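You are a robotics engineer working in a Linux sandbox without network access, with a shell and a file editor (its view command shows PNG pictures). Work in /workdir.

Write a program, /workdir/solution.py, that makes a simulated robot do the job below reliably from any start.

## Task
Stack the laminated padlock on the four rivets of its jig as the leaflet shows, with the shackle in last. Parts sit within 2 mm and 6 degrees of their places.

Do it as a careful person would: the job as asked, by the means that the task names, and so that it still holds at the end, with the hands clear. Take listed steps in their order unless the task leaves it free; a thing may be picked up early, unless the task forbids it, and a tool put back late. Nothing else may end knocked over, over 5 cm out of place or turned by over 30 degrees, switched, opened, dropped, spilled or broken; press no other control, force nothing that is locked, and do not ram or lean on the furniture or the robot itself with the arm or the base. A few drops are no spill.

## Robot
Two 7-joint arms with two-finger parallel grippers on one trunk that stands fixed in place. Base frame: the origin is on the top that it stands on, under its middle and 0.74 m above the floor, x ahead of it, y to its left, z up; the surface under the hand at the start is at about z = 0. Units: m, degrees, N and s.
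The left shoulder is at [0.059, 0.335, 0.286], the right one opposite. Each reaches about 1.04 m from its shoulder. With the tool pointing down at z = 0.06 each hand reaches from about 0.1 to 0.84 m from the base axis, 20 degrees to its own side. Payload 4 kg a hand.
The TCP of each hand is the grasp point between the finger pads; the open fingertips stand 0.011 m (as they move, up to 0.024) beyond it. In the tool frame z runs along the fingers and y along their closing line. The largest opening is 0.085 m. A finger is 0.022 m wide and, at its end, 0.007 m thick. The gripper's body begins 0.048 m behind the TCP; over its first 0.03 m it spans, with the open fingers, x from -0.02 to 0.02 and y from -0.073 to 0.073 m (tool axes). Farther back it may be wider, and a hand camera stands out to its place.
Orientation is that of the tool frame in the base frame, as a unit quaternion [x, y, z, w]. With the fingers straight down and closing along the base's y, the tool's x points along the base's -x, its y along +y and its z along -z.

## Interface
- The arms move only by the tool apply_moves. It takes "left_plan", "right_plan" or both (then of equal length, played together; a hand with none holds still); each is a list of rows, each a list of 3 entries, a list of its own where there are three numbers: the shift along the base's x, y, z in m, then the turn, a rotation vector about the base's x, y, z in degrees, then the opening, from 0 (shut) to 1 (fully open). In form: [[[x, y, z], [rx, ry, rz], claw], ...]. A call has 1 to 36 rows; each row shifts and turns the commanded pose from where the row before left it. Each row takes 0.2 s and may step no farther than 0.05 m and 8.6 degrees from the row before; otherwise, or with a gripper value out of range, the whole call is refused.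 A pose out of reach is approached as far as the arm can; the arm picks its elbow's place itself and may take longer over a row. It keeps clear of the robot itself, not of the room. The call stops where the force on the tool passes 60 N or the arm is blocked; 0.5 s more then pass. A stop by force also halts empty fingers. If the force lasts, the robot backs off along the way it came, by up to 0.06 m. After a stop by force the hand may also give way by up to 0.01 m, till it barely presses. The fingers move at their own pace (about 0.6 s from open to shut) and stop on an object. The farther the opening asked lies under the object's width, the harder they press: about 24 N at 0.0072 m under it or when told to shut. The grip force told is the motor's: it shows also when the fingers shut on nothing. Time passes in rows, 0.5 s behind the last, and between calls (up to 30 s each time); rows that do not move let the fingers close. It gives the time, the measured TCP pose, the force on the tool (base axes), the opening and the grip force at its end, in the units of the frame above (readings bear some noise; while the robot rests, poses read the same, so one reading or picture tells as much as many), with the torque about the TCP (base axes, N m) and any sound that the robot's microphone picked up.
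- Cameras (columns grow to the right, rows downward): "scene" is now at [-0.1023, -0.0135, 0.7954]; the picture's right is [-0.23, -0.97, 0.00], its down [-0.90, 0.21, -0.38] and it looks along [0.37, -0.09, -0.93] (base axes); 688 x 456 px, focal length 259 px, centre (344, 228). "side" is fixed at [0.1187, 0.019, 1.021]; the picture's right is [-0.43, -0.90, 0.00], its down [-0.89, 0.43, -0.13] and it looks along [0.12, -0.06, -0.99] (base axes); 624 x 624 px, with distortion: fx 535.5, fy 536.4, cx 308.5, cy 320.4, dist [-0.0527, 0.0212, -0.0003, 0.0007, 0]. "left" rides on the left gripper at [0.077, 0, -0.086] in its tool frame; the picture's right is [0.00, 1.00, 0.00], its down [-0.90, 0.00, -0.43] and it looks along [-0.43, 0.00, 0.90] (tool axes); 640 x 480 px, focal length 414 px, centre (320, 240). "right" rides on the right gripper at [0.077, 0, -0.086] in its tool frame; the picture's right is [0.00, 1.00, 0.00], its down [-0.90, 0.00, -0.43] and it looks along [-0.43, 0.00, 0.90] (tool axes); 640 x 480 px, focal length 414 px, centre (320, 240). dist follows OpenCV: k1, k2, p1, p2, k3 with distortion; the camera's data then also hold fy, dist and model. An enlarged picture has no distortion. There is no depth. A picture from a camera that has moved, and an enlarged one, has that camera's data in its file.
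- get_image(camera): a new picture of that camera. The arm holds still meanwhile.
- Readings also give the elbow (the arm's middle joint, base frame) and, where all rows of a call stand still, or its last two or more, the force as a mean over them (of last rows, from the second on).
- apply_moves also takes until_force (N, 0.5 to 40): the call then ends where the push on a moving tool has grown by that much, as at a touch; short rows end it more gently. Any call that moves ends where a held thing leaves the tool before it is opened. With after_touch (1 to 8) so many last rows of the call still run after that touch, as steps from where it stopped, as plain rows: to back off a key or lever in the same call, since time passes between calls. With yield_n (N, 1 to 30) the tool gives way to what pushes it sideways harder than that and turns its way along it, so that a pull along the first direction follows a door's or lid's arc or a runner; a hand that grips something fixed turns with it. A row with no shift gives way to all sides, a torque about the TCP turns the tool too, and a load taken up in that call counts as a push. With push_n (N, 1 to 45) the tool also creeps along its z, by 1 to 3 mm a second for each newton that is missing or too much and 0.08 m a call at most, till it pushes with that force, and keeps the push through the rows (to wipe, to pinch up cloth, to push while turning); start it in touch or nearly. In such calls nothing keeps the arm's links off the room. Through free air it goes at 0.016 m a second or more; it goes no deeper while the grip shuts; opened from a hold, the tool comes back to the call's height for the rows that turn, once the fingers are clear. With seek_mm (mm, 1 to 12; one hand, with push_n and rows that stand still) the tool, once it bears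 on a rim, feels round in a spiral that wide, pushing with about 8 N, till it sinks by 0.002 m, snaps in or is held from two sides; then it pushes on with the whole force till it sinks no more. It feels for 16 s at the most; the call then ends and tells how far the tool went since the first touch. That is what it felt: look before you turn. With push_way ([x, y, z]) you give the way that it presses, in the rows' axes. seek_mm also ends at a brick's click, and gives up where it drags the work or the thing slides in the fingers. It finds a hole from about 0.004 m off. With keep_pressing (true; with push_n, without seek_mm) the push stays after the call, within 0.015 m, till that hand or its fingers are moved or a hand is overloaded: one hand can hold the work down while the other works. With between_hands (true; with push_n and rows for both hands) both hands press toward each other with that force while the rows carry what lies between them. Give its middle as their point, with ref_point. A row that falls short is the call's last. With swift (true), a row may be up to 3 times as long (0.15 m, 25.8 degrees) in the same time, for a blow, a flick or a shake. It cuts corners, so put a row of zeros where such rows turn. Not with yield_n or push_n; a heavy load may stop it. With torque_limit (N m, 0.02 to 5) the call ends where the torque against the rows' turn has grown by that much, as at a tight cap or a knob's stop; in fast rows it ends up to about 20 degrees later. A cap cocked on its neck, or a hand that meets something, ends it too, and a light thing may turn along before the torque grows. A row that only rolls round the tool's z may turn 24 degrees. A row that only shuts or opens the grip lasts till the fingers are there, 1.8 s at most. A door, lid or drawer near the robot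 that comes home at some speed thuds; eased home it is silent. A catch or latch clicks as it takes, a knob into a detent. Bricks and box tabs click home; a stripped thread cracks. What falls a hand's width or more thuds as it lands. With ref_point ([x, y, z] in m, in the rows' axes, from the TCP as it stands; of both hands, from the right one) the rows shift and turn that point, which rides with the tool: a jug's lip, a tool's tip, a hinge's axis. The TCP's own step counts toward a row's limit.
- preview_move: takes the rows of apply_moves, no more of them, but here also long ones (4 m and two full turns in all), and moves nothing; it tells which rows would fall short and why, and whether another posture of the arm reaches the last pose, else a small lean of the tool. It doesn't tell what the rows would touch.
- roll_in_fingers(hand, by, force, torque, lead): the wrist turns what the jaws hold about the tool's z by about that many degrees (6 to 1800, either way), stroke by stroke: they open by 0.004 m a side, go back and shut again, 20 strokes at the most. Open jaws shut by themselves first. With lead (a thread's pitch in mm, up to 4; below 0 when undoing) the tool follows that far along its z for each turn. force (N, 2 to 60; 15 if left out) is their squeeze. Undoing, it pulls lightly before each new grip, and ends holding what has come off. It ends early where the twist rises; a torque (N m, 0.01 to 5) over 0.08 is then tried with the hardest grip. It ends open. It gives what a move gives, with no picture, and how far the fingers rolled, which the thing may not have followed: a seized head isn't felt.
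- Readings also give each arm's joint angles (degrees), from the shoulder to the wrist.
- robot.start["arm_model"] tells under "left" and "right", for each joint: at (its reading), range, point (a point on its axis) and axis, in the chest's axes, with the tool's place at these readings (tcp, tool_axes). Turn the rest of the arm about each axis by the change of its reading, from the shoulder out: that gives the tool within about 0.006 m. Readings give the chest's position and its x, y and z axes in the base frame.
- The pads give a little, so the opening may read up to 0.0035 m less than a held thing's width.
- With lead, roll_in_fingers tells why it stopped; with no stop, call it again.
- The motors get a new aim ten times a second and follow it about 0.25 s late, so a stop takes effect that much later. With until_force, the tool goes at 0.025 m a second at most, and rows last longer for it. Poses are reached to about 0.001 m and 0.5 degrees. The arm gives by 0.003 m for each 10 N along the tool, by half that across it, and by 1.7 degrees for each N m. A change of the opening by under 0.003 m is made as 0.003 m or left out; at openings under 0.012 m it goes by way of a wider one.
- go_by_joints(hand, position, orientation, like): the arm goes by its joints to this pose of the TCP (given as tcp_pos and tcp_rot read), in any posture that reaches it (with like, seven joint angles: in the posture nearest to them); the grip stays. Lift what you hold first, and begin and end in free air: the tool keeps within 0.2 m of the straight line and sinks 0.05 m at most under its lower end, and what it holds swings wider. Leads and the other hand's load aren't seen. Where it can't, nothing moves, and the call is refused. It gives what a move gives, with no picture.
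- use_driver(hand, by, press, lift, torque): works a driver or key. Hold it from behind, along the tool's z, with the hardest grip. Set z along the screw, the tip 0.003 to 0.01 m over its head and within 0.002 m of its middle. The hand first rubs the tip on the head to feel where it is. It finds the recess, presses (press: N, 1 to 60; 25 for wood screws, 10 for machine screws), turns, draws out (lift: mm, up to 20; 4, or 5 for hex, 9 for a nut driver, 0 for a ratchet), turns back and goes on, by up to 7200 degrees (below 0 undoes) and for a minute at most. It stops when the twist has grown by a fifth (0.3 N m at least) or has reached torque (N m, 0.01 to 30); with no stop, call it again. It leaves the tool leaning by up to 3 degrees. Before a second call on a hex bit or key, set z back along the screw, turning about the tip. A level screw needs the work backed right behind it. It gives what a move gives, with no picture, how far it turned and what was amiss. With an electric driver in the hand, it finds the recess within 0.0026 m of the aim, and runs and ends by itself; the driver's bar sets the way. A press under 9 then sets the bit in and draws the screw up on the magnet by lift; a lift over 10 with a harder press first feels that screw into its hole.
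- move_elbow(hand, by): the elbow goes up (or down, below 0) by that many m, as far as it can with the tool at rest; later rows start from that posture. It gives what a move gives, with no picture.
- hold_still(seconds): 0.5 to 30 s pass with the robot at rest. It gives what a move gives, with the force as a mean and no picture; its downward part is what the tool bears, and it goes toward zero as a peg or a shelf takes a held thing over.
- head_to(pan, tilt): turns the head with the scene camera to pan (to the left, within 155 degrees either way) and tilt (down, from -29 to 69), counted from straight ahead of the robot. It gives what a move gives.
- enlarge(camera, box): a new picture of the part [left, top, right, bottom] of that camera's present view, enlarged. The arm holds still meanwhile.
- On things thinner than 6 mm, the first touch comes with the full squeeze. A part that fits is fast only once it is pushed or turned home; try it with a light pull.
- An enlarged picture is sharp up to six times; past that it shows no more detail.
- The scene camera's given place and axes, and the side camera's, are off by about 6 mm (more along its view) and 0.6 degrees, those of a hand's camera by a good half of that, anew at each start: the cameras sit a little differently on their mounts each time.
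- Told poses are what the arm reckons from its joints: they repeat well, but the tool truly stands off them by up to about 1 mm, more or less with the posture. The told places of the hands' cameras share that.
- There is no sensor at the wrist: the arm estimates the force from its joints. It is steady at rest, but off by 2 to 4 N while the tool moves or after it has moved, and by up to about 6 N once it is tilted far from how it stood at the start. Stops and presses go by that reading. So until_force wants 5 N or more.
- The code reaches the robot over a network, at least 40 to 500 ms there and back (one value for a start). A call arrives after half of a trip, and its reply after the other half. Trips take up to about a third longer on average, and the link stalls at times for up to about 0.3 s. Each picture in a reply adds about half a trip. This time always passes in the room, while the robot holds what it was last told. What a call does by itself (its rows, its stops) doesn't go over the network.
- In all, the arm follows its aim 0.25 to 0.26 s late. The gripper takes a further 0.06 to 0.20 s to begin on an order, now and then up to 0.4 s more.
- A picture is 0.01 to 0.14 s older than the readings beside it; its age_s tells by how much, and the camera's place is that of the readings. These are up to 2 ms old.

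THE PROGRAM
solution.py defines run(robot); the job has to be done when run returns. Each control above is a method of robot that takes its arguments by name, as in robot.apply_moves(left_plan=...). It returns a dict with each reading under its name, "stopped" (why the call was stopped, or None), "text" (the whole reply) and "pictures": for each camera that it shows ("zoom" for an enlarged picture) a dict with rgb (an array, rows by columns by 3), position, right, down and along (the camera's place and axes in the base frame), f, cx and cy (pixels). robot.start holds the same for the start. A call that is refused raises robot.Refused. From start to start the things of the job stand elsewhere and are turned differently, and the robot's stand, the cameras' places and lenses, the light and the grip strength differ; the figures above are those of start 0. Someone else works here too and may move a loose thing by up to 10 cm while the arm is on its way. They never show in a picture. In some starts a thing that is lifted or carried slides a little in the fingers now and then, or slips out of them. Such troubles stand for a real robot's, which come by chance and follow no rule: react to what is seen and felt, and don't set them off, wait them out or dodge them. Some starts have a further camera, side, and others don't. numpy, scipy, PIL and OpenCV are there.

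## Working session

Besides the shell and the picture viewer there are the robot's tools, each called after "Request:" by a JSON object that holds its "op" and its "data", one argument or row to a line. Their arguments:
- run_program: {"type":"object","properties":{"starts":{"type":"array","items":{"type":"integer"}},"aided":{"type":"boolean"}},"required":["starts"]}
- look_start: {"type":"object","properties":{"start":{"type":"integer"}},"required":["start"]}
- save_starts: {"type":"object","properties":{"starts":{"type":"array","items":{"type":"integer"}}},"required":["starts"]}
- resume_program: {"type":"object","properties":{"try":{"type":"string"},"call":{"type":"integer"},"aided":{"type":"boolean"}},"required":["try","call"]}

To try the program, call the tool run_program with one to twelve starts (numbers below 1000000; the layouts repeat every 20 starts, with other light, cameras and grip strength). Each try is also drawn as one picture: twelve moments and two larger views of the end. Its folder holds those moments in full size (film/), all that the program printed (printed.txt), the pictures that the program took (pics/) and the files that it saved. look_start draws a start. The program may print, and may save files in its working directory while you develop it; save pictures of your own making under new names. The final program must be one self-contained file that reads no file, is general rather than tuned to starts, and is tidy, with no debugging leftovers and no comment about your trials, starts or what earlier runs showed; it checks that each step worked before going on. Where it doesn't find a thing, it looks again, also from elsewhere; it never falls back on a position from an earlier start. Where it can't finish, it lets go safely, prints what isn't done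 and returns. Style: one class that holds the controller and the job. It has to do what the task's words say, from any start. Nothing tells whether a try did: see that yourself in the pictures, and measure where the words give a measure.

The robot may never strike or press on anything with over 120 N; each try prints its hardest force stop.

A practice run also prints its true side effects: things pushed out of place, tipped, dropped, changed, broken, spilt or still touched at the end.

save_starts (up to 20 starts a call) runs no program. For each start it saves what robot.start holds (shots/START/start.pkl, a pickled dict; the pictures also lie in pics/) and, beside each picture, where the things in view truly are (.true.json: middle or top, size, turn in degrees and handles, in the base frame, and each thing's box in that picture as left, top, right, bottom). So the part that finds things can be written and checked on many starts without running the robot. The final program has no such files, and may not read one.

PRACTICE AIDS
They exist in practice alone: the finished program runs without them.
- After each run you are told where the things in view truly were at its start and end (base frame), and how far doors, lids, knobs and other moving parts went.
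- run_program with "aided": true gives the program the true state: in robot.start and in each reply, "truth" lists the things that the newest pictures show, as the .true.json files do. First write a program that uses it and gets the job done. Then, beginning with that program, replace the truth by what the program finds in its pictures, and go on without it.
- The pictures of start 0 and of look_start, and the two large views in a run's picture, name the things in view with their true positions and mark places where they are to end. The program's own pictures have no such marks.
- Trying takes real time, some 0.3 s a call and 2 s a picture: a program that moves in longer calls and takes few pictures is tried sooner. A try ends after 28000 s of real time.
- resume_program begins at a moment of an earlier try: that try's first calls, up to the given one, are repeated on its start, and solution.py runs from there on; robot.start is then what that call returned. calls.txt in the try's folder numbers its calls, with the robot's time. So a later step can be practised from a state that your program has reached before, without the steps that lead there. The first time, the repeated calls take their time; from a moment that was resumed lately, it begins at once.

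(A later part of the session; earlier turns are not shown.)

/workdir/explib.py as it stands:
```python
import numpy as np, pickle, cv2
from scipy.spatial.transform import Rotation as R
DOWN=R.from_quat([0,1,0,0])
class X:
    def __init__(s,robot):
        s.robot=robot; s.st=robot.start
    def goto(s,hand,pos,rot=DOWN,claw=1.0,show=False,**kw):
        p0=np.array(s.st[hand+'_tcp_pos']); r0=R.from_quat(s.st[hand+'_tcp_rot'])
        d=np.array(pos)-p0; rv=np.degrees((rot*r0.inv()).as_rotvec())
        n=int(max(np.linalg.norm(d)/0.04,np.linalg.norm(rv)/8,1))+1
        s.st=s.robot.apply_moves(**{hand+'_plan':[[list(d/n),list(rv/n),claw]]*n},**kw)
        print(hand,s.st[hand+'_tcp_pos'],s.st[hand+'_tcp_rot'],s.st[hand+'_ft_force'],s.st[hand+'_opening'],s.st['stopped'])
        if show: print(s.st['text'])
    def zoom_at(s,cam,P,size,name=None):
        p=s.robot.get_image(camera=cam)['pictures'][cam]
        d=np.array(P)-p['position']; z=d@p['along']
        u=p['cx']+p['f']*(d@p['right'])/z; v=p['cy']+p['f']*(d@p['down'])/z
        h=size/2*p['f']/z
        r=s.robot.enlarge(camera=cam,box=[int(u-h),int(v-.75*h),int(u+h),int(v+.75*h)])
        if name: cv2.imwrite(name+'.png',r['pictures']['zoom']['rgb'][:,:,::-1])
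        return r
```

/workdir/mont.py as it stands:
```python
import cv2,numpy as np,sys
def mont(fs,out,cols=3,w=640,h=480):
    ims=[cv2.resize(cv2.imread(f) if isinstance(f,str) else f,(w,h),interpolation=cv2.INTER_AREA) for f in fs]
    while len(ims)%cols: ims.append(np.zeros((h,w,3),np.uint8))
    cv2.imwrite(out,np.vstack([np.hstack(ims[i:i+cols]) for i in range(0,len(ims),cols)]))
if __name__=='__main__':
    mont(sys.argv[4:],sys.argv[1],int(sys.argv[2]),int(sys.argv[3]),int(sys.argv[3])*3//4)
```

```bash
cd /workdir; python3 -c "
import pickle,numpy as np
for s in range(0,20,4):
    st=pickle.load(open(f'shots/{s}/start.pkl','rb'))
    for h in ('left','right'):
        p=st['pictures'][h]; m=st['arm_model'][h]
        C=np.array(st['chest axes']).T
        Rt=C@np.array(m['tool_axes']).T
        print(s,h,np.round(Rt.T@(p['position']-st[h+'_tcp_pos']),4),np.round(Rt.T@p['along'],4),np.round(Rt.T@p['right'],4))
"
cat explib.py > solution.py; cat >> solution.py <<'EOF'
def run(robot):
    x=X(robot); rng=np.random.default_rng(0)
    P=np.array(x.st['right_tcp_pos']); Q=R.from_quat(x.st['right_tcp_rot'])
    def rows(rs,claw=1.0,tag='',**kw):
        nonlocal P,Q
        for d,w in rs:
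            P=P+d; Q=R.from_rotvec(np.radians(w))*Q
        r=robot.apply_moves(right_plan=[[list(map(float,d)),list(map(float,w)),claw] for d,w in rs],**kw)
        e=(R.from_quat(r['right_tcp_rot'])*Q.inv()).as_rotvec()
        print(tag,np.round((np.array(r['right_tcp_pos'])-P)*1000,1),np.round(np.degrees(e),2),r['right_ft_force'],r['right_opening'],r['clock'],r['stopped'])
        return r
    z3=np.zeros(3)
    def to(T,n=10): return [((np.array(T)-P)/n,z3)]*n
    rows(to([0.32,-0.15,0.3]),tag='first'); rows(to([0.32,-0.15,0.15]),tag='down')
    C=P.copy()
    for kind in ('plain','zeros','endz','endzrot','slow'):
        for i in range(5):
            T=C+rng.uniform(-.02,.02,3); w=rng.uniform(-1,1,3)*(1 if i%2 else -1)*0.6
            d=T-P
            if kind=='plain': rs=[(d/2,w/2)]*2
            if kind=='zeros': rs=[(d/2,w/2)]*2+[(z3,z3)]*3
            if kind=='endz': rs=[(d+[0,0,.004],w),(z3,z3),(np.array([0,0,-.004]),z3)]
            if kind=='endzrot': rs=[(d+[0,0,.004],w+[0,0,1.5]),(z3,z3),(np.array([0,0,-.004]),np.array([0,0,-1.5]))]
            if kind=='slow': rs=[(d/20,w/20)]*20
            rows(rs,tag=kind)
EOF
```

```text
0 left [ 0.0766 -0.0001 -0.0856] [-4.309e-01 -1.000e-04  9.024e-01] [4.e-04 1.e+00 3.e-04]
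0 right [ 0.0766  0.0002 -0.0859] [-4.307e-01 -4.000e-04  9.025e-01] [2.e-04 1.e+00 4.e-04]
4 left [ 0.0765  0.0002 -0.0855] [-4.312e-01 -7.000e-04  9.022e-01] [0.001  1.     0.0012]
4 right [ 0.0767 -0.0006 -0.086 ] [-4.313e-01 -5.000e-04  9.022e-01] [9.e-04 1.e+00 1.e-03]
8 left [ 0.0771 -0.     -0.0857] [-4.313e-01  4.000e-04  9.021e-01] [-1.e-04  1.e+00 -5.e-04]
8 right [ 0.0771  0.0002 -0.0861] [-4.312e-01  5.000e-04  9.022e-01] [-2.e-04  1.e+00 -6.e-04]
12 left [ 0.077   0.0002 -0.0857] [-0.4302 -0.      0.9028] [-9.e-04  1.e+00 -4.e-04]
12 right [ 0.0764  0.0004 -0.0863] [-4.304e-01 -2.000e-04  9.027e-01] [-1.3e-03  1.0e+00 -4.0e-04]
16 left [ 0.0769  0.     -0.0857] [-4.309e-01  5.000e-04  9.024e-01] [-6.e-04  1.e+00 -9.e-04]
16 right [ 0.077   0.0004 -0.0862] [-4.309e-01  5.000e-04  9.024e-01] [-3.e-04  1.e+00 -7.e-04]
```

Request:
{"op": "run_program", "data": {
  "starts": [0],
  "aided": true
}}

```text
start 0: the program ran to its end; ended at 52 s after 27 calls; force stops 0; side effects: none; picture: runs/007_start0/film.png
truly, at the start (base frame, m): blue bumper middle [0.244, -0.286, 0.021], turned -80.0 degrees; silver body plate middle [0.223, 0.083, 0.019], turned -95.0 degrees; silver body plate middle [0.375, 0.165, 0.019], turned -95.0 degrees; silver body plate middle [0.239, 0.271, 0.019], turned -95.0 degrees; silver body plate middle [0.295, 0.077, 0.019], turned -95.0 degrees; silver body plate middle [0.303, 0.171, 0.019], turned -95.0 degrees; black window plate middle [0.367, 0.071, 0.019], turned -95.0 degrees; black window plate middle [0.311, 0.265, 0.019], turned -95.0 degrees; black window plate middle [0.315, -0.274, 0.019], turned -80.0 degrees; gold top plate middle [0.231, 0.177, 0.019], turned -95.0 degrees; gold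 top plate middle [0.383, 0.258, 0.019], turned -95.0 degrees; brass lock core middle [0.229, -0.159, 0.017], turned 17.0 degrees; red locking bar middle [0.351, -0.331, 0.015], turned 85.0 degrees; loose shackle middle [0.392, -0.297, 0.045], turned -80.0 degrees; laminated padlock leaflet middle [0.569, -0.091, 0.133], turned -90.0 degrees; plate board middle [0.303, 0.171, 0.009], turned -95.0 degrees
truly, at the end (base frame, m): blue bumper middle [0.244, -0.286, 0.021], turned -80.0 degrees; silver body plate middle [0.223, 0.083, 0.019], turned -95.0 degrees; silver body plate middle [0.375, 0.165, 0.019], turned -95.0 degrees; silver body plate middle [0.239, 0.271, 0.019], turned -95.0 degrees; silver body plate middle [0.295, 0.077, 0.019], turned -95.0 degrees; silver body plate middle [0.303, 0.171, 0.019], turned -95.0 degrees; black window plate middle [0.367, 0.071, 0.019], turned -95.0 degrees; black window plate middle [0.311, 0.265, 0.019], turned -95.0 degrees; black window plate middle [0.315, -0.274, 0.019], turned -80.0 degrees; gold top plate middle [0.231, 0.177, 0.019], turned -95.0 degrees; gold top plate middle [0.383, 0.258, 0.019], turned -95.0 degrees; brass lock core middle [0.229, -0.159, 0.017], turned 17.0 degrees; red locking bar middle [0.351, -0.331, 0.015], turned 85.0 degrees; loose shackle middle [0.392, -0.297, 0.045], turned -80.0 degrees; rivet jig middle [0.335, -0.08, 0.034], turned -90.0 degrees; padlock parts board middle [0.321, -0.309, 0.012], turned -80.0 degrees
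first [ 0.4  0.3 -0.2] [-0.11 -0.23 -0.  ] [-0.1, -2.1, 0.2] 0.0851 2.6 None
down [ 0.6  0.2 -0.2] [-0.11  0.11  0.  ] [-2.2, 0.6, 2.3] 0.0851 5.1 None
plain [ 0.5 -0.5 -0.3] [-0.23  0.26 -0.08] [-1.3, -0.1, 3.5] 0.0851 6.1 None
plain [-0.1 -0.1  0.5] [-0.18 -0.34  0.06] [-0.8, -0.6, 0.0] 0.0851 7.0 None
plain [ 0.4 -0.7  0. ] [-0.    0.09  0.11] [-1.9, 0.6, 0.9] 0.0851 8.0 None
plain [ 0.2 -0.1 -0.2] [-0.24  0.12 -0.06] [0.7, 0.0, 2.2] 0.0851 8.9 None
plain [-0.   0.3  0.2] [-0.    0.34 -0.  ] [-1.9, -0.9, 0.6] 0.0851 9.9 None
zeros [ 0.5 -0.4  0.1] [ 0.03  0.03 -0.23] [-0.9, 1.0, 2.5] 0.0851 11.5 None
zeros [-0.1  0.   0.1] [ 0.2  -0.05 -0.02] [-2.4, 0.8, 0.0] 0.0851 13.0 None
zeros [-0.1 -0.2  0.2] [-0.24 -0.14  0.13] [-2.0, 0.7, 0.3] 0.0851 14.6 None
zeros [ 0.3 -0.4  0.6] [-0.15  0.09 -0.15] [-0.9, -0.5, 1.4] 0.0851 16.1 None
zeros [-0.2  0.5  0.4] [-0.14 -0.11 -0.11] [-0.5, -0.1, 2.0] 0.0851 17.7 None
endz [-0.1 -0.4  0.5] [-0.04 -0.35  0.1 ] [-2.5, 0.2, 0.7] 0.0851 18.8 None
endz [0.  0.3 0.6] [-0.01  0.19  0.04] [-1.7, -1.5, 2.0] 0.0851 20.0 None
endz [ 0.5 -0.6  0.3] [-0.11  0.33  0.17] [-2.2, -0.5, 0.3] 0.0851 21.1 None
endz [0.5 0.2 0.2] [-0.1   0.3  -0.17] [-2.3, -0.6, 1.1] 0.0851 22.3 None
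endz [-0.1 -0.3  0.2] [-0.04 -0.05 -0.01] [0.0, 0.9, 2.1] 0.0851 23.4 None
endzrot [0.8 0.3 0.1] [-0.07 -0.05 -0.02] [-1.3, -1.1, 2.8] 0.0851 24.6 None
endzrot [ 0.4 -0.3  0.1] [-0.12 -0.03  0.07] [-1.3, -0.1, 2.1] 0.0851 25.7 None
endzrot [ 0.5 -0.1  0.3] [-0.18  0.23  0.01] [-1.8, -1.8, 1.8] 0.0851 26.9 None
endzrot [ 0.3 -0.3  0.2] [-0.43 -0.14  0.03] [-1.7, -1.3, 1.4] 0.0851 28.0 None
endzrot [ 0.2 -0.4  0. ] [-0.03  0.15  0.08] [-0.5, 0.6, 2.2] 0.0851 29.2 None
slow [ 1.1 -1.5  0.5] [ 0.05 -0.14 -0.23] [-1.3, 0.1, 1.1] 0.0851 33.7 None
slow [ 0.5 -0.5  0.7] [-0.27 -0.11  0.05] [-0.4, 0.9, 2.4] 0.0851 38.3 None
slow [ 0.3 -0.6 -0.5] [0.2  0.03 0.2 ] [-1.6, -0.1, 1.0] 0.0851 42.8 None
slow [ 0.6 -0.7 -0.2] [ 0.08 -0.28  0.16] [-0.6, 1.5, -0.5] 0.0851 47.4 None
slow [ 0.  -0.4 -0.4] [ 0.02  0.07 -0.25] [0.1, -1.7, 0.8] 0.0851 51.9 None
```

```bash
cd /workdir; cat explib.py > solution.py; cat >> solution.py <<'EOF'
def run(robot):
    x=X(robot); rng=np.random.default_rng(0)
    P=np.array(x.st['right_tcp_pos']); Q=R.from_quat(x.st['right_tcp_rot'])
    def rows(rs,claw=1.0,tag='',**kw):
        nonlocal P,Q
        for d,w in rs:
            P=P+d; Q=R.from_rotvec(np.radians(w))*Q
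        r=robot.apply_moves(right_plan=[[list(map(float,d)),list(map(float,w)),claw] for d,w in rs],**kw)
        e=(R.from_quat(r['right_tcp_rot'])*Q.inv()).as_rotvec()
        if tag: print(tag,np.round((np.array(r['right_tcp_pos'])-P)*1000,1),np.round(np.degrees(e),2),r['right_ft_force'],r['right_opening'],r['clock'],r['stopped'])
        return r
    z3=np.zeros(3); A=np.array
    def to(T,n=10): return [((np.array(T)-P)/n,z3)]*n
    rows(to([0.32,-0.15,0.3])); rows(to([0.32,-0.15,0.15]))
    for i in range(4): rows([(A([0,0,.01]),z3),(z3,z3),(A([0,0,-.01]),z3)],tag='repeat')
    for i in range(4): rows([(A([0.0003,0,.01]),z3),(z3,z3),(A([0,0,-.01]),z3)],tag='repeat+x')
    for i in range(5): rows([(A([0,0,-.001]),z3)]*4,tag='slowdown')
    for i in range(5): rows([(A([0,0,-.004]),z3)]*1,tag='down4')
    for k in range(4):
        T=P+rng.uniform(-.01,.01,3); r=rows(to(T,2))
        out=[]
        for i in range(6):
            e=T-r['right_tcp_pos']; w=np.degrees((DOWN*R.from_quat(r['right_tcp_rot']).inv()).as_rotvec())
            out.append((round(np.linalg.norm(e[:2])*1000,2),round(np.linalg.norm(w),2)))
            r=rows([(e*0.7,w*0.7)])
        print('iter',[(float(a),float(b)) for a,b in out])
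    # touch the table
    r=rows(to([0.40,-0.16,0.15],4)); 
    r=rows(to([0.335,-0.168,0.15],4));
    for claw in (0.0,0.2,0.4,0.6,0.75,0.85):
        r=rows([(z3,A([0,0,7.5]))]*(12 if claw==0 else 0)+to([0.335,-0.168,0.032],6)+[(z3,z3)]*3,claw=claw)
        f0=r['right_ft_force']
        r=rows([(A([0,0,-.001]),z3)]*25,claw=claw,until_force=6)
        print('touch',claw,r['right_opening'],r['right_tcp_pos'],f0,r['right_ft_force'],r['stopped'],r['clock'])
        r=robot.hold_still(seconds=0.5); print('   ',r['right_tcp_pos'],r['right_ft_force'])
        P=np.array(r['right_tcp_pos']); r=rows([(A([0,0,.01]),z3)],claw=claw,tag='   up')
        robot.get_image(camera='right')
EOF
```

```text
(no output)
```

Request:
{"op": "run_program", "data": {
  "starts": [0],
  "aided": true
}}

```text
start 0: the program ran to its end; ended at 99 s after 80 calls; force stops 0; side effects: none; picture: runs/008_start0/film.png
truly, at the start (base frame, m): blue bumper middle [0.244, -0.286, 0.021], turned -80.0 degrees; silver body plate middle [0.223, 0.083, 0.019], turned -95.0 degrees; silver body plate middle [0.375, 0.165, 0.019], turned -95.0 degrees; silver body plate middle [0.239, 0.271, 0.019], turned -95.0 degrees; silver body plate middle [0.295, 0.077, 0.019], turned -95.0 degrees; silver body plate middle [0.303, 0.171, 0.019], turned -95.0 degrees; black window plate middle [0.367, 0.071, 0.019], turned -95.0 degrees; black window plate middle [0.311, 0.265, 0.019], turned -95.0 degrees; black window plate middle [0.315, -0.274, 0.019], turned -80.0 degrees; gold top plate middle [0.231, 0.177, 0.019], turned -95.0 degrees; gold top plate middle [0.383, 0.258, 0.019], turned -95.0 degrees; brass lock core middle [0.229, -0.159, 0.017], turned 17.0 degrees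; red locking bar middle [0.351, -0.331, 0.015], turned 85.0 degrees; loose shackle middle [0.392, -0.297, 0.045], turned -80.0 degrees; laminated padlock leaflet middle [0.569, -0.091, 0.133], turned -90.0 degrees; plate board middle [0.303, 0.171, 0.009], turned -95.0 degrees
truly, at the end (base frame, m): blue bumper middle [0.244, -0.286, 0.021], turned -80.0 degrees; silver body plate middle [0.223, 0.083, 0.019], turned -95.0 degrees; silver body plate middle [0.375, 0.165, 0.019], turned -95.0 degrees; silver body plate middle [0.239, 0.271, 0.019], turned -95.0 degrees; silver body plate middle [0.295, 0.077, 0.019], turned -95.0 degrees; silver body plate middle [0.303, 0.171, 0.019], turned -95.0 degrees; black window plate middle [0.367, 0.071, 0.019], turned -95.0 degrees; black window plate middle [0.311, 0.265, 0.019], turned -95.0 degrees; black window plate middle [0.315, -0.274, 0.019], turned -80.0 degrees; gold top plate middle [0.231, 0.177, 0.019], turned -95.0 degrees; gold top plate middle [0.383, 0.258, 0.019], turned -95.0 degrees; brass lock core middle [0.229, -0.159, 0.017], turned 17.0 degrees; red locking bar middle [0.351, -0.331, 0.015], turned 85.0 degrees; loose shackle middle [0.392, -0.297, 0.045], turned -80.0 degrees; rivet jig middle [0.335, -0.08, 0.034], turned -90.0 degrees; padlock parts board middle [0.321, -0.309, 0.012], turned -80.0 degrees
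(0.61, 0.41)]
iter [(0.98, 0.11), (0.6, 0.41), (0.13, 0.11), (0.11, 0.23), (0.11, 0.23), (0.38, 0.28)]
iter [(0.4, 0.32), (0.77, 0.23), (0.74, 0.23), (0.61, 0.65), (0.6, 0.23), (0.71, 0.26)]
iter [(0.81, 0.26), (0.39, 0.36), (0.41, 0.51), (0.41, 0.23), (0.52, 0.36), (0.33, 0.23)]
touch 0.0 0.0 [0.3364, -0.168, 0.024] [-1.7, 0.5, 0.9] [-1.6, 0.0, 2.0] stopped in row 10 (right hand): the force on the tool changed by as much as was asked; the commanded pose now lies on the row's line, as far along as the tool got 56.9
    [0.3366, -0.168, 0.024] [-1.2, -0.1, 1.8]
   up [-0.3 -0.3 -0.3] [-0.03 -0.11 -0.16] [-1.2, -0.2, -0.5] 0.0 58.8 None
touch 0.2 0.0167 [0.3347, -0.1679, 0.0245] [-1.1, -0.9, 0.5] [0.2, -2.0, 2.0] stopped in row 11 (right hand): the force on the tool changed by as much as was asked; the commanded pose now lies on the row's line, as far along as the tool got 64.2
    [0.3348, -0.1678, 0.0245] [0.3, -2.0, 1.6]
   up [-0.4 -0.4 -0.5] [-0.03 -0.11 -0.16] [0.6, -0.3, -0.4] 0.0167 66.0 None
touch 0.4 0.0341 [0.3342, -0.1683, 0.0234] [-0.1, 0.5, 1.7] [-0.5, 1.9, 1.8] stopped in row 13 (right hand): the force on the tool changed by as much as was asked; the commanded pose now lies on the row's line, as far along as the tool got 71.7
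    [0.3343, -0.1683, 0.0234] [-0.3, 1.6, 1.3]
   up [ 0.1  0.2 -0.3] [-0.03 -0.11 -0.16] [-0.1, 0.0, -1.4] 0.0341 73.5 None
touch 0.6 0.0508 [0.3348, -0.1682, 0.0209] [-0.3, -0.4, 0.2] [-0.2, -0.6, 3.3] stopped in row 14 (right hand): the force on the tool changed by as much as was asked; the commanded pose now lies on the row's line, as far along as the tool got 79.6
    [0.3349, -0.1681, 0.0209] [0.0, -0.4, 3.4]
   up [ 0.3 -0.2  0. ] [-0.03 -0.11 -0.16] [-2.2, 0.0, -0.5] 0.0508 81.4 None
touch 0.75 0.064 [0.3349, -0.1684, 0.0182] [-2.2, 0.5, -0.4] [-2.9, 0.2, 0.8] stopped in row 17 (right hand): the force on the tool changed by as much as was asked; the commanded pose now lies on the row's line, as far along as the tool got 88.0
    [0.3349, -0.1684, 0.0182] [-3.0, 0.3, 0.7]
   up [ 0.1  0.  -0.2] [-0.03 -0.11 -0.16] [-1.5, -1.4, -0.5] 0.064 89.9 None
touch 0.85 0.064 [0.3348, -0.1675, 0.0181] [-0.5, -0.9, 0.7] [-1.3, -0.9, 7.1] stopped in row 19 (right hand): the force on the tool changed by as much as was asked; the commanded pose now lies on the row's line, as far along as the tool got 97.2
    [0.3345, -0.1676, 0.0155] [-1.1, -1.3, 4.7]
   up [ 0.8 -0.3 -0.3] [-0.03 -0.27 -0.16] [-0.2, 0.3, -1.0] 0.0724 99.0 None
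```

```bash
cd /workdir; head -22 runs/008*/printed.txt
```

```text
repeat [ 0.4  0.  -0.3] [-0.11  0.11  0.  ] [-0.5, -0.4, 3.9] 0.0851 6.3 None
repeat [ 0.3 -0.3  0. ] [0. 0. 0.] [-0.5, 0.5, 0.5] 0.0851 7.4 None
repeat [0.7 0.  0.3] [0. 0. 0.] [-1.2, -0.3, 2.4] 0.0851 8.6 None
repeat [ 0.6 -0.1  0.5] [0. 0. 0.] [-0.6, -1.0, 2.2] 0.0851 9.8 None
repeat+x [0.4 0.  0.4] [0. 0. 0.] [-0.4, -0.2, 2.0] 0.0851 10.9 None
repeat+x [-0.1  0.1  0.3] [0. 0. 0.] [-0.9, -1.0, 2.6] 0.0851 12.1 None
repeat+x [0.1 0.  0.1] [0. 0. 0.] [-1.7, -1.4, 0.8] 0.0851 13.2 None
repeat+x [0.2 0.3 0. ] [-0.    0.11  0.  ] [-2.1, 0.6, 1.5] 0.0851 14.4 None
slowdown [ 0.5 -0.2 -0.3] [0. 0. 0.] [-1.1, 0.3, 2.0] 0.0851 15.7 None
slowdown [ 0.7 -0.1  0.4] [0. 0. 0.] [-1.9, 0.5, 2.1] 0.0851 17.1 None
slowdown [ 0.8  0.1 -0.5] [0. 0. 0.] [-2.1, 0.4, 2.1] 0.0851 18.4 None
slowdown [ 0.7 -0.4  0.4] [0. 0. 0.] [-1.4, -0.3, 3.9] 0.0851 19.8 None
slowdown [ 0.6 -0.2 -0.1] [0. 0. 0.] [-1.0, -0.3, 1.8] 0.0851 21.2 None
down4 [ 0.6 -0.3  0. ] [-0.    0.11  0.  ] [0.0, -1.3, 1.9] 0.0851 21.9 None
down4 [ 0.4 -0.3 -0.2] [0. 0. 0.] [-1.1, -0.8, 4.0] 0.0851 22.7 None
down4 [0.7 0.  0.4] [0. 0. 0.] [-1.0, 0.5, 3.3] 0.0851 23.4 None
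down4 [0.5 0.  0.1] [-0.    0.11  0.  ] [-1.7, 0.0, 1.5] 0.0851 24.2 None
down4 [ 0.8 -0.4  0.3] [0. 0. 0.] [-1.7, -1.2, 2.2] 0.0851 24.9 None
iter [(0.86, 0.16), (0.77, 0.16), (0.88, 0.16), (0.4, 0.16), (0.25, 0.34), (0.61, 0.41)]
iter [(0.98, 0.11), (0.6, 0.41), (0.13, 0.11), (0.11, 0.23), (0.11, 0.23), (0.38, 0.28)]
iter [(0.4, 0.32), (0.77, 0.23), (0.74, 0.23), (0.61, 0.65), (0.6, 0.23), (0.71, 0.26)]
iter [(0.81, 0.26), (0.39, 0.36), (0.41, 0.51), (0.41, 0.23), (0.52, 0.36), (0.33, 0.23)]
```

```bash
cd /workdir; cat > aided0.py <<'EOF'
import numpy as np, cv2, pickle
from scipy.spatial.transform import Rotation, Slerp
def turn(axis, deg):
    T=np.eye(4); T[:3,:3]=Rotation.from_euler(axis,deg,degrees=True).as_matrix(); return T
def shift(x=0,y=0,z=0):
    T=np.eye(4); T[:3,3]=x,y,z; return T
inv=np.linalg.inv
DOWN=turn('y',180)
def tip(w): return 0.0108+np.sqrt(0.057**2-(w/2-0.005)**2)-0.043
SH={'left':np.array([0.06,0.333]),'right':np.array([0.06,-0.333])}
class J:
    def __init__(s,robot):
        s.robot=robot; s.aim={}; s.tool={}; s.open={'left':0.085,'right':0.085}; s.n=0; s.truth={}
        s.read(robot.start); s.aim={h:s.tool[h].copy() for h in s.tool}
    def read(s,r):
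        s.r=r
        for h in SH:
            T=np.eye(4); T[:3,:3]=Rotation.from_quat(r[h+'_tcp_rot']).as_matrix(); T[:3,3]=r[h+'_tcp_pos']; s.tool[h]=T
    def move(s,h,ways,opening=None,step=0.04,wait=0,**kw):
        if opening is not None: s.open[h]=opening
        c=s.open[h]/0.085; rows=[]; A=s.aim[h]
        for B in ways:
            d=B[:3,3]-A[:3,3]; w=np.degrees(Rotation.from_matrix(B[:3,:3]@A[:3,:3].T).as_rotvec())
            n=int(max(np.linalg.norm(d)/step,np.linalg.norm(w)/8))+1
            rows+=[[(d/n).tolist(),(w/n).tolist(),c]]*n; A=B
        rows+=[[[0,0,0],[0,0,0],c]]*wait
        for i in range(0,len(rows),36):
            r=s.robot.apply_moves(**{h+'_plan':rows[i:i+36]},**kw); s.read(r)
            if r['stopped']: break
        e=s.tool[h][:3,3]-A[:3,3]
        if r['stopped'] or np.linalg.norm(e)>0.003:
            print('  stop',r['stopped'],np.round(e*1000,1),r[h+'_ft_force'],r.get('sound')); s.aim[h]=s.tool[h].copy()
        else:
            s.aim[h]=A.copy(); s.aim[h][:3,3]+=0.5*e
        return r
    def travel(s,h,B,z=0.14,**kw):
        A=s.aim[h]; z=max(z,B[2,3])
        a=A[:2,3]-SH[h]; b=B[:2,3]-SH[h]
        ba,bb=np.arctan2(a[1],a[0]),np.arctan2(b[1],b[0])
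        sl=Slerp([0,1],Rotation.from_matrix([A[:3,:3],B[:3,:3]]))
        z0=max(z,A[2,3]); ways=[shift(z=z0-A[2,3])@A]
        n=int(np.linalg.norm(a-b)/0.035)+2
        for t in np.linspace(0,1,n)[1:]:
            T=np.eye(4); T[:3,:3]=sl(t).as_matrix(); rr=np.linalg.norm(a)*(1-t)+np.linalg.norm(b)*t; bt=ba*(1-t)+bb*t
            T[:2,3]=SH[h]+rr*np.array([np.cos(bt),np.sin(bt)]); T[2,3]=z0+(z-z0)*t**2; ways.append(T)
        return s.move(h,ways+[B],**kw)
    def snap(s,h,name,box=None,cam=None):
        cam=cam or h
        r=s.robot.get_image(camera=cam) if box is None else s.robot.enlarge(camera=cam,box=box)
        p=dict(list(r['pictures'].values())[0]); p['tool']=s.tool[h]; p['opening']=s.r[h+'_opening']; p['truth']=r.get('truth'); p['hand']=h
        cv2.imwrite(f'{s.n:03d}_{name}.png',p.pop('rgb')[:,:,::-1]); pickle.dump(p,open(f'{s.n:03d}_{name}.pkl','wb')); s.n+=1
        return r
    def park(s,h):
        if h=='left': s.travel(h,shift(0.17,0.62,0.3)@turn('z',70)@DOWN,z=0.3)
        else: s.travel(h,shift(0.22,-0.55,0.3)@turn('z',-55)@DOWN,z=0.3)
def run(robot):
    j=J(robot)
    th=robot.start['truth']
    for h in SH: j.move(h,[shift(z=max(0,0.34-j.aim[h][2,3]))@j.aim[h]])
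    j.park('left'); h='right'
    j.travel(h,shift(0.21,-0.15,0.41)@DOWN); r=j.snap(h,'survey')
    jig=[t for t in r['truth'] if 'jig' in t['name']]; print(jig)
    jx,jy=0.385,-0.03
    if jig: jx,jy=jig[0]['centre'][:2]
    def get(n): return sorted([t for t in th if n in t['name']],key=lambda t:t['centre'][1])
    seq=[(get('bumper')[0],.070,0,-.002,.014)]+[(t,.064,0,-.002,.021+.004*i) for i,t in enumerate(get('silver'))]
    w=get('window'); seq+=[(get('core')[0],.016,0,.020,.014),(w[0],.064,0,-.002,.041),(get('bar')[0],.011,90,.006,.041),(w[1],.064,0,-.002,.045),(w[2],.064,0,-.002,.049)]
    seq+=[(t,.064,0,-.002,.053+.004*i) for i,t in enumerate(get('gold'))]+[(get('shackle')[0],.046,0,.036,.041)]
    for t,wd,ga,hh,seat in seq:
        name=t['name'].split()[0]; c=t['centre']; z0=t['foot_top_z'][0]
        hand='right' if 0.245<np.linalg.norm(np.array(c[:2])-SH['right'])<0.69 else 'left'
        if hand!=h: j.park(h); h=hand
        yaw=(t['yaw']+90+ga+90)%180-90 if name!='brass' else 0
        if ga and h=='right' and yaw>20: yaw-=180
        G=shift(c[0],c[1],z0+hh+tip(wd))@turn('z',yaw)@DOWN
        print(name,h,c,yaw)
        j.travel(h,shift(z=0.045)@G,opening=min(wd+0.012,0.085)); print('  open',j.r[h+'_opening'])
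        j.snap(h,name+'_hover'); j.snap(h,name+'_hoverz',[160,120,480,360])
        j.move(h,[G],step=0.01,until_force=8)
        r=j.move(h,[],opening=max(wd-0.008,0),wait=2); print('  grip',r[h+'_opening'],r[h+'_grip_force'],np.round(j.tool[h][:3,3]-G[:3,3],4))
        j.move(h,[shift(z=0.03)@G],step=0.015)
        j.snap(h,name+'_lift',[140,150,500,420])
        pyaw=0 if not ga else (-90 if h=='right' else 90)
        P=shift(jx,jy,seat+hh+tip(wd))@turn('z',pyaw)@DOWN
        up=0.073-seat
        j.travel(h,shift(z=up+0.01)@P); j.move(h,[shift(z=up)@P],step=0.004)
        print('  err',np.round(j.tool[h][:3,3]-(shift(z=up)@P)[:3,3],4),j.r[h+'_opening'])
        j.snap(h,name+'_over'); j.snap(h,name+'_overz',[140,150,500,420])
        r=j.move(h,[shift(z=-0.004)@P],step=0.002,until_force=7)
        print('  down',np.round(j.tool[h][:3,3]-P[:3,3],4),r[h+'_ft_force'],r[h+'_ft_torque'])
        j.snap(h,name+'_down',[140,150,500,420])
        r=j.move(h,[],opening=wd+0.006,wait=2); print('  open',r[h+'_opening'])
        j.move(h,[shift(z=up+0.02)@P],step=0.015)
        r=j.snap(h,name+'_placed',[160,100,480,340])
        print('  ',[(t['centre'],t['yaw'],t['tilt'],t['foot_top_z']) for t in r['truth'] if name in t['name'] and abs(t['centre'][0]-jx)<.03 and abs(t['centre'][1]-jy)<.03])
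    j.park(h)
EOF
cp aided0.py solution.py
```

```text
(no output)
```

Request:
{"op": "run_program", "data": {
  "starts": [6],
  "aided": true
}}

```text
start 6: the program ran to its end; ended at 362 s after 237 calls; force stops 0; side effects: none; picture: runs/009_start6/film.png
truly, at the start (base frame, m): blue bumper middle [0.291, -0.223, 0.021], turned -93.0 degrees; silver body plate middle [0.294, 0.129, 0.019], turned -78.0 degrees; silver body plate middle [0.415, 0.251, 0.019], turned -78.0 degrees; silver body plate middle [0.255, 0.313, 0.019], turned -78.0 degrees; silver body plate middle [0.364, 0.144, 0.019], turned -78.0 degrees; silver body plate middle [0.345, 0.236, 0.019], turned -78.0 degrees; black window plate middle [0.435, 0.159, 0.019], turned -78.0 degrees; black window plate middle [0.325, 0.328, 0.019], turned -78.0 degrees; black window plate middle [0.363, -0.227, 0.019], turned -93.0 degrees; gold top plate middle [0.275, 0.221, 0.019], turned -78.0 degrees; gold top plate middle [0.396, 0.343, 0.019], turned -78.0 degrees; brass lock core middle [0.249, -0.078, 0.017], turned -32.0 degrees; red locking bar middle [0.39, -0.297, 0.015], turned -135.0 degrees; loose shackle middle [0.433, -0.266, 0.045], turned -93.0 degrees; plate board middle [0.345, 0.236, 0.009], turned -78.0 degrees; laminated padlock leaflet middle [0.623, -0.045, 0.133], turned -91.0 degrees
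truly, at the end (base frame, m): blue bumper middle [0.386, -0.03, 0.02], turned -90.0 degrees; silver body plate middle [0.385, -0.03, 0.025], turned -90.0 degrees; silver body plate middle [0.385, -0.03, 0.037], turned -90.0 degrees; silver body plate middle [0.385, -0.03, 0.041], turned -90.0 degrees; silver body plate middle [0.385, -0.03, 0.029], turned -90.0 degrees; silver body plate middle [0.385, -0.03, 0.033], turned -90.0 degrees; black window plate middle [0.385, -0.03, 0.049], turned -90.0 degrees; black window plate middle [0.386, -0.031, 0.053], turned -90.0 degrees; black window plate middle [0.386, -0.031, 0.045], turned -90.0 degrees; gold top plate middle [0.385, -0.03, 0.057], turned -90.0 degrees; gold top plate middle [0.386, -0.03, 0.061], turned -90.0 degrees; brass lock core middle [0.386, -0.03, 0.033], turned -33.0 degrees; red locking bar middle [0.386, -0.03, 0.049], turned -90.0 degrees; loose shackle middle [0.39, -0.036, 0.1], turned -90.0 degrees; padlock parts board middle [0.361, -0.262, 0.012], turned -93.0 degrees
s far along as the tool got [-0.2  0.1  7.2] [0.0, -1.7, 2.5] None
  down [-0.0002  0.0001  0.0032] [0.0, -1.7, 2.5] [0.09, -0.08, -0.09]
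  open 0.0701
   [([0.385, -0.03, 0.049], -90.0, 0, [0.047, 0.051]), ([0.386, -0.031, 0.045], -90.0, 0, [0.043, 0.047])]
black left [0.325, 0.328, 0.019] 12.0
  open 0.0763
  grip 0.0639 42.9 [-0.0003  0.0009  0.0001]
  err [-0.0004 -0.0001  0.0002] 0.0639
  stop stopped in row 13 (left hand): the force on the tool changed by as much as was asked; the commanded pose now lies on the row's line, as far along as the tool got [-0.3 -0.8  8.4] [-1.6, -1.1, 1.0] None
  down [-0.0003 -0.0008  0.0044] [-1.6, -1.1, 1.0] [-0.13, -0.07, 0.05]
  open 0.0707
   [([0.385, -0.03, 0.049], -90.0, 0, [0.047, 0.051]), ([0.386, -0.031, 0.053], -90.0, 0, [0.051, 0.055]), ([0.386, -0.031, 0.045], -90.0, 0, [0.043, 0.047])]
gold right [0.275, 0.221, 0.019] 12.0
  open 0.076
  grip 0.0639 43.2 [ 0.0001 -0.0008  0.    ]
  err [-0.0001  0.0006  0.    ] 0.0639
  stop stopped in row 12 (right hand): the force on the tool changed by as much as was asked; the commanded pose now lies on the row's line, as far along as the tool got [0.6 0.  7.6] [2.9, -1.5, 3.2] None
  down [0.0006 0.     0.0036] [2.9, -1.5, 3.2] [0.06, 0.21, -0.19]
  open 0.0698
   [([0.385, -0.03, 0.057], -90.0, 0, [0.055, 0.059])]
gold left [0.396, 0.343, 0.019] 12.0
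  open 0.0769
  grip 0.0639 42.5 [ 0.0001  0.0005 -0.0002]
  err [-0.0001  0.      0.0001] 0.0639
  stop stopped in row 11 (left hand): the force on the tool changed by as much as was asked; the commanded pose now lies on the row's line, as far along as the tool got [ 0.3 -1.3  8. ] [2.2, -4.0, 1.0] None
  down [ 0.0003 -0.0013  0.004 ] [2.2, -4.0, 1.0] [0.17, 0.06, 0.14]
  open 0.0707
   [([0.385, -0.03, 0.057], -90.0, 0, [0.055, 0.059]), ([0.386, -0.03, 0.061], -90.0, 0, [0.059, 0.063])]
loose right [0.433, -0.266, 0.045] -3.0
  open 0.058
  grip 0.0477 37.3 [0.0005 0.0008 0.    ]
  stop None [ 4.5 -7.8  0.1] [2.8, -1.7, 0.9] None
  stop None [ 6.  -6.   8.8] [0.8, -1.6, 1.1] None
  err [ 0.006  -0.006   0.0088] 0.0477
  stop stopped in row 16 (right hand): the force on the tool changed by as much as was asked; the commanded pose now lies on the row's line, as far along as the tool got [ 4.6 -6.1 26.4] [-0.4, -0.4, 1.8] None
  down [ 0.0046 -0.0061  0.0224] [-0.4, -0.4, 1.8] [-0.08, -0.15, -0.17]
  open 0.0524
  stop None [  5.2  -4.3 -19.3] [-0.1, -1.5, -1.6] None
   [([0.39, -0.036, 0.1], -90.0, 0, [0.063, 0.136])]
```

```bash
cd /workdir; cat runs/009*/printed.txt | sed 's/stopped in row/row/; s/the force on the tool changed.*tool got/TOUCH/' | cut -c1-200 | grep -v "^  open"
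```

```text
[]
blue right [0.291, -0.223, 0.021] -3.0
  grip 0.0701 42.5 [-0.0003 -0.0004  0.0004]
  err [-0.0001  0.0003  0.0002] 0.0701
  stop row 30 (right hand): TOUCH [0.1 0.  8.6] [0.9, -2.0, 3.3] None
  down [0.0001 0.     0.0046] [0.9, -2.0, 3.3] [0.26, 0.14, -0.14]
   [([0.386, -0.03, 0.02], -90.0, 0, [0.016, 0.023])]
silver right [0.294, 0.129, 0.019] 12.0
  grip 0.0639 42.5 [0.0007 0.     0.0002]
  err [0. 0. 0.] 0.0639
  stop row 28 (right hand): TOUCH [0.8 0.2 8.2] [1.1, -1.2, 2.7] None
  down [0.0008 0.0002 0.0042] [1.1, -1.2, 2.7] [-0.06, 0.03, -0.05]
   [([0.385, -0.03, 0.025], -90.0, 0, [0.023, 0.027])]
silver right [0.364, 0.144, 0.019] 12.0
  grip 0.0639 43.4 [ 0.0001 -0.0009 -0.0002]
  err [ 0.0001  0.     -0.0006] 0.0639
  stop row 25 (right hand): TOUCH [0.  0.  7.7] [1.2, -1.8, 2.0] None
  down [0.     0.     0.0037] [1.2, -1.8, 2.0] [0.08, 0.09, 0.0]
   [([0.385, -0.03, 0.025], -90.0, 0, [0.023, 0.027]), ([0.386, -0.03, 0.029], -90.0, 0, [0.027, 0.031])]
silver right [0.345, 0.236, 0.019] 12.0
  grip 0.0639 43.1 [-0.0002 -0.0006 -0.0006]
  err [ 0.0003 -0.0005  0.0002] 0.0639
  stop row 24 (right hand): TOUCH [0.5 0.1 8.1] [2.0, -0.4, 1.9] None
  down [0.0005 0.0001 0.0041] [2.0, -0.4, 1.9] [0.19, 0.08, -0.03]
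   [([0.385, -0.03, 0.025], -90.0, 0, [0.023, 0.027]), ([0.386, -0.03, 0.029], -90.0, 0, [0.027, 0.031]), ([0.385, -0.03, 0.033], -90.0, 0, [0.031, 0.035])]
silver right [0.415, 0.251, 0.019] 12.0
  grip 0.0639 43.1 [-0.0004 -0.0006 -0.0001]
  err [-0.0001 -0.0001  0.    ] 0.0639
  stop row 23 (right hand): TOUCH [0.1 0.2 7.6] [0.0, -0.6, 2.9] None
  down [0.0001 0.0002 0.0036] [0.0, -0.6, 2.9] [0.04, -0.25, 0.11]
   [([0.385, -0.03, 0.025], -90.0, 0, [0.023, 0.027]), ([0.386, -0.03, 0.037], -90.0, 0, [0.035, 0.039]), ([0.386, -0.03, 0.029], -90.0, 0, [0.027, 0.031]), ([0.385, -0.03, 0.033], -90.0, 0, [0.031, 0
silver right [0.255, 0.313, 0.019] 12.0
  grip 0.0639 43.3 [ 0.0003  0.     -0.0006]
  err [ 0.0003 -0.0002 -0.0004] 0.0639
  stop row 19 (right hand): TOUCH [ 0.1 -0.3  7.7] [1.5, -0.4, -0.2] None
  down [ 0.0001 -0.0003  0.0037] [1.5, -0.4, -0.2] [-0.06, 0.37, -0.01]
   [([0.385, -0.031, 0.025], -90.0, 0, [0.023, 0.027]), ([0.386, -0.03, 0.037], -90.0, 0, [0.035, 0.039]), ([0.385, -0.03, 0.041], -90.0, 0, [0.039, 0.043]), ([0.386, -0.03, 0.029], -90.0, 0, [0.027, 
brass right [0.249, -0.078, 0.017] 0
  grip 0.0155 31.2 [ 0.0001  0.0001 -0.0003]
  err [-0.0002  0.     -0.0003] 0.0155
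  stop row 28 (right hand): TOUCH [ 0.3  0.  12.6] [0.2, -0.5, 1.5] None
  down [0.0003 0.     0.0086] [0.2, -0.5, 1.5] [0.04, -0.06, -0.04]
   [([0.385, -0.031, 0.033], -32.0, 0, [0.016, 0.05])]
black right [0.363, -0.227, 0.019] -3.0
  grip 0.0639 43.4 [0.     0.0004 0.0001]
  err [-0.0002  0.0007 -0.0006] 0.0639
  stop row 17 (right hand): TOUCH [ 0.3 -0.1  7.4] [1.3, -2.5, 2.4] None
  down [ 0.0003 -0.0001  0.0034] [1.3, -2.5, 2.4] [0.23, 0.15, 0.03]
   [([0.386, -0.03, 0.045], -90.0, 0, [0.043, 0.047])]
red right [0.39, -0.297, 0.015] -135.0
  grip 0.0109 29.2 [-0.0004 -0.0003 -0.0002]
  err [ 0.      0.0003 -0.0001] 0.0109
  stop row 18 (right hand): TOUCH [ 0.3 -0.8  6.1] [1.9, -0.7, 2.1] None
  down [ 0.0003 -0.0008  0.0021] [1.9, -0.7, 2.1] [0.07, 0.26, 0.03]
   [([0.385, -0.03, 0.049], -90.0, 0, [0.043, 0.055])]
black right [0.435, 0.159, 0.019] 12.0
  grip 0.0639 42.8 [-0.0001  0.0001  0.0006]
  err [-0.0004  0.0001 -0.0005] 0.0639
  stop row 16 (right hand): TOUCH [-0.2  0.1  7.2] [0.0, -1.7, 2.5] None
  down [-0.0002  0.0001  0.0032] [0.0, -1.7, 2.5] [0.09, -0.08, -0.09]
   [([0.385, -0.03, 0.049], -90.0, 0, [0.047, 0.051]), ([0.386, -0.031, 0.045], -90.0, 0, [0.043, 0.047])]
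black left [0.325, 0.328, 0.019] 12.0
  grip 0.0639 42.9 [-0.0003  0.0009  0.0001]
  err [-0.0004 -0.0001  0.0002] 0.0639
  stop row 13 (left hand): TOUCH [-0.3 -0.8  8.4] [-1.6, -1.1, 1.0] None
  down [-0.0003 -0.0008  0.0044] [-1.6, -1.1, 1.0] [-0.13, -0.07, 0.05]
   [([0.385, -0.03, 0.049], -90.0, 0, [0.047, 0.051]), ([0.386, -0.031, 0.053], -90.0, 0, [0.051, 0.055]), ([0.386, -0.031, 0.045], -90.0, 0, [0.043, 0.047])]
gold right [0.275, 0.221, 0.019] 12.0
  grip 0.0639 43.2 [ 0.0001 -0.0008  0.    ]
  err [-0.0001  0.0006  0.    ] 0.0639
  stop row 12 (right hand): TOUCH [0.6 0.  7.6] [2.9, -1.5, 3.2] None
  down [0.0006 0.     0.0036] [2.9, -1.5, 3.2] [0.06, 0.21, -0.19]
   [([0.385, -0.03, 0.057], -90.0, 0, [0.055, 0.059])]
gold left [0.396, 0.343, 0.019] 12.0
  grip 0.0639 42.5 [ 0.0001  0.0005 -0.0002]
  err [-0.0001  0.      0.0001] 0.0639
  stop row 11 (left hand): TOUCH [ 0.3 -1.3  8. ] [2.2, -4.0, 1.0] None
  down [ 0.0003 -0.0013  0.004 ] [2.2, -4.0, 1.0] [0.17, 0.06, 0.14]
   [([0.385, -0.03, 0.057], -90.0, 0, [0.055, 0.059]), ([0.386, -0.03, 0.061], -90.0, 0, [0.059, 0.063])]
loose right [0.433, -0.266, 0.045] -3.0
  grip 0.0477 37.3 [0.0005 0.0008 0.    ]
  stop None [ 4.5 -7.8  0.1] [2.8, -1.7, 0.9] None
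  stop None [ 6.  -6.   8.8] [0.8, -1.6, 1.1] None
  err [ 0.006  -0.006   0.0088] 0.0477
  stop row 16 (right hand): TOUCH [ 4.6 -6.1 26.4] [-0.4, -0.4, 1.8] None
  down [ 0.0046 -0.0061  0.0224] [-0.4, -0.4, 1.8] [-0.08, -0.15, -0.17]
  stop None [  5.2  -4.3 -19.3] [-0.1, -1.5, -1.6] None
   [([0.39, -0.036, 0.1], -90.0, 0, [0.063, 0.136])]
```

```bash
cd /workdir; d=runs/009_start6; ls $d/*.png | wc -l; python3 mont.py pics/m.png 4 480 $d/*blue_hover.png $d/*blue_lift.png $d/*blue_overz.png $d/*blue_down.png $d/0[12]?_silver_overz.png $d/*brass_lift.png $d/*brass_overz.png $d/*red_hoverz.png $d/*red_overz.png $d/*loose_hoverz.png $d/*loose_lift.png $d/*loose_overz.png $d/09?_gold_overz.png; ls $d/film | tail -4
```

```text
100
08_206s.png
09_257s.png
10_310s.png
11_362s.png[ WARN:0@0.093] global loadsave.cpp:275 findDecoder imread_('runs/009_start6/09?_gold_overz.png'): can't open/read file: check file path/integrity
Traceback (most recent call last):
  File "/workdir/mont.py", line 7, in <module>
    mont(sys.argv[4:],sys.argv[1],int(sys.argv[2]),int(sys.argv[3]),int(sys.argv[3])*3//4)
    ~~~~^^^^^^^^^^^^^^^^^^^^^^^^^^^^^^^^^^^^^^^^^^^^^^^^^^^^^^^^^^^^^^^^^^^^^^^^^^^^^^^^^^
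  File "/workdir/mont.py", line 3, in mont
    ims=[cv2.resize(cv2.imread(f) if isinstance(f,str) else f,(w,h),interpolation=cv2.INTER_AREA) for f in fs]
         ~~~~~~~~~~^^^^^^^^^^^^^^^^^^^^^^^^^^^^^^^^^^^^^^^^^^^^^^^^^^^^^^^^^^^^^^^^^^^^^^^^^^^^^^
cv2.error: OpenCV(4.12.0) /io/opencv/modules/imgproc/src/resize.cpp:4208: error: (-215:Assertion failed) !ssize.empty() in function 'resize'
```

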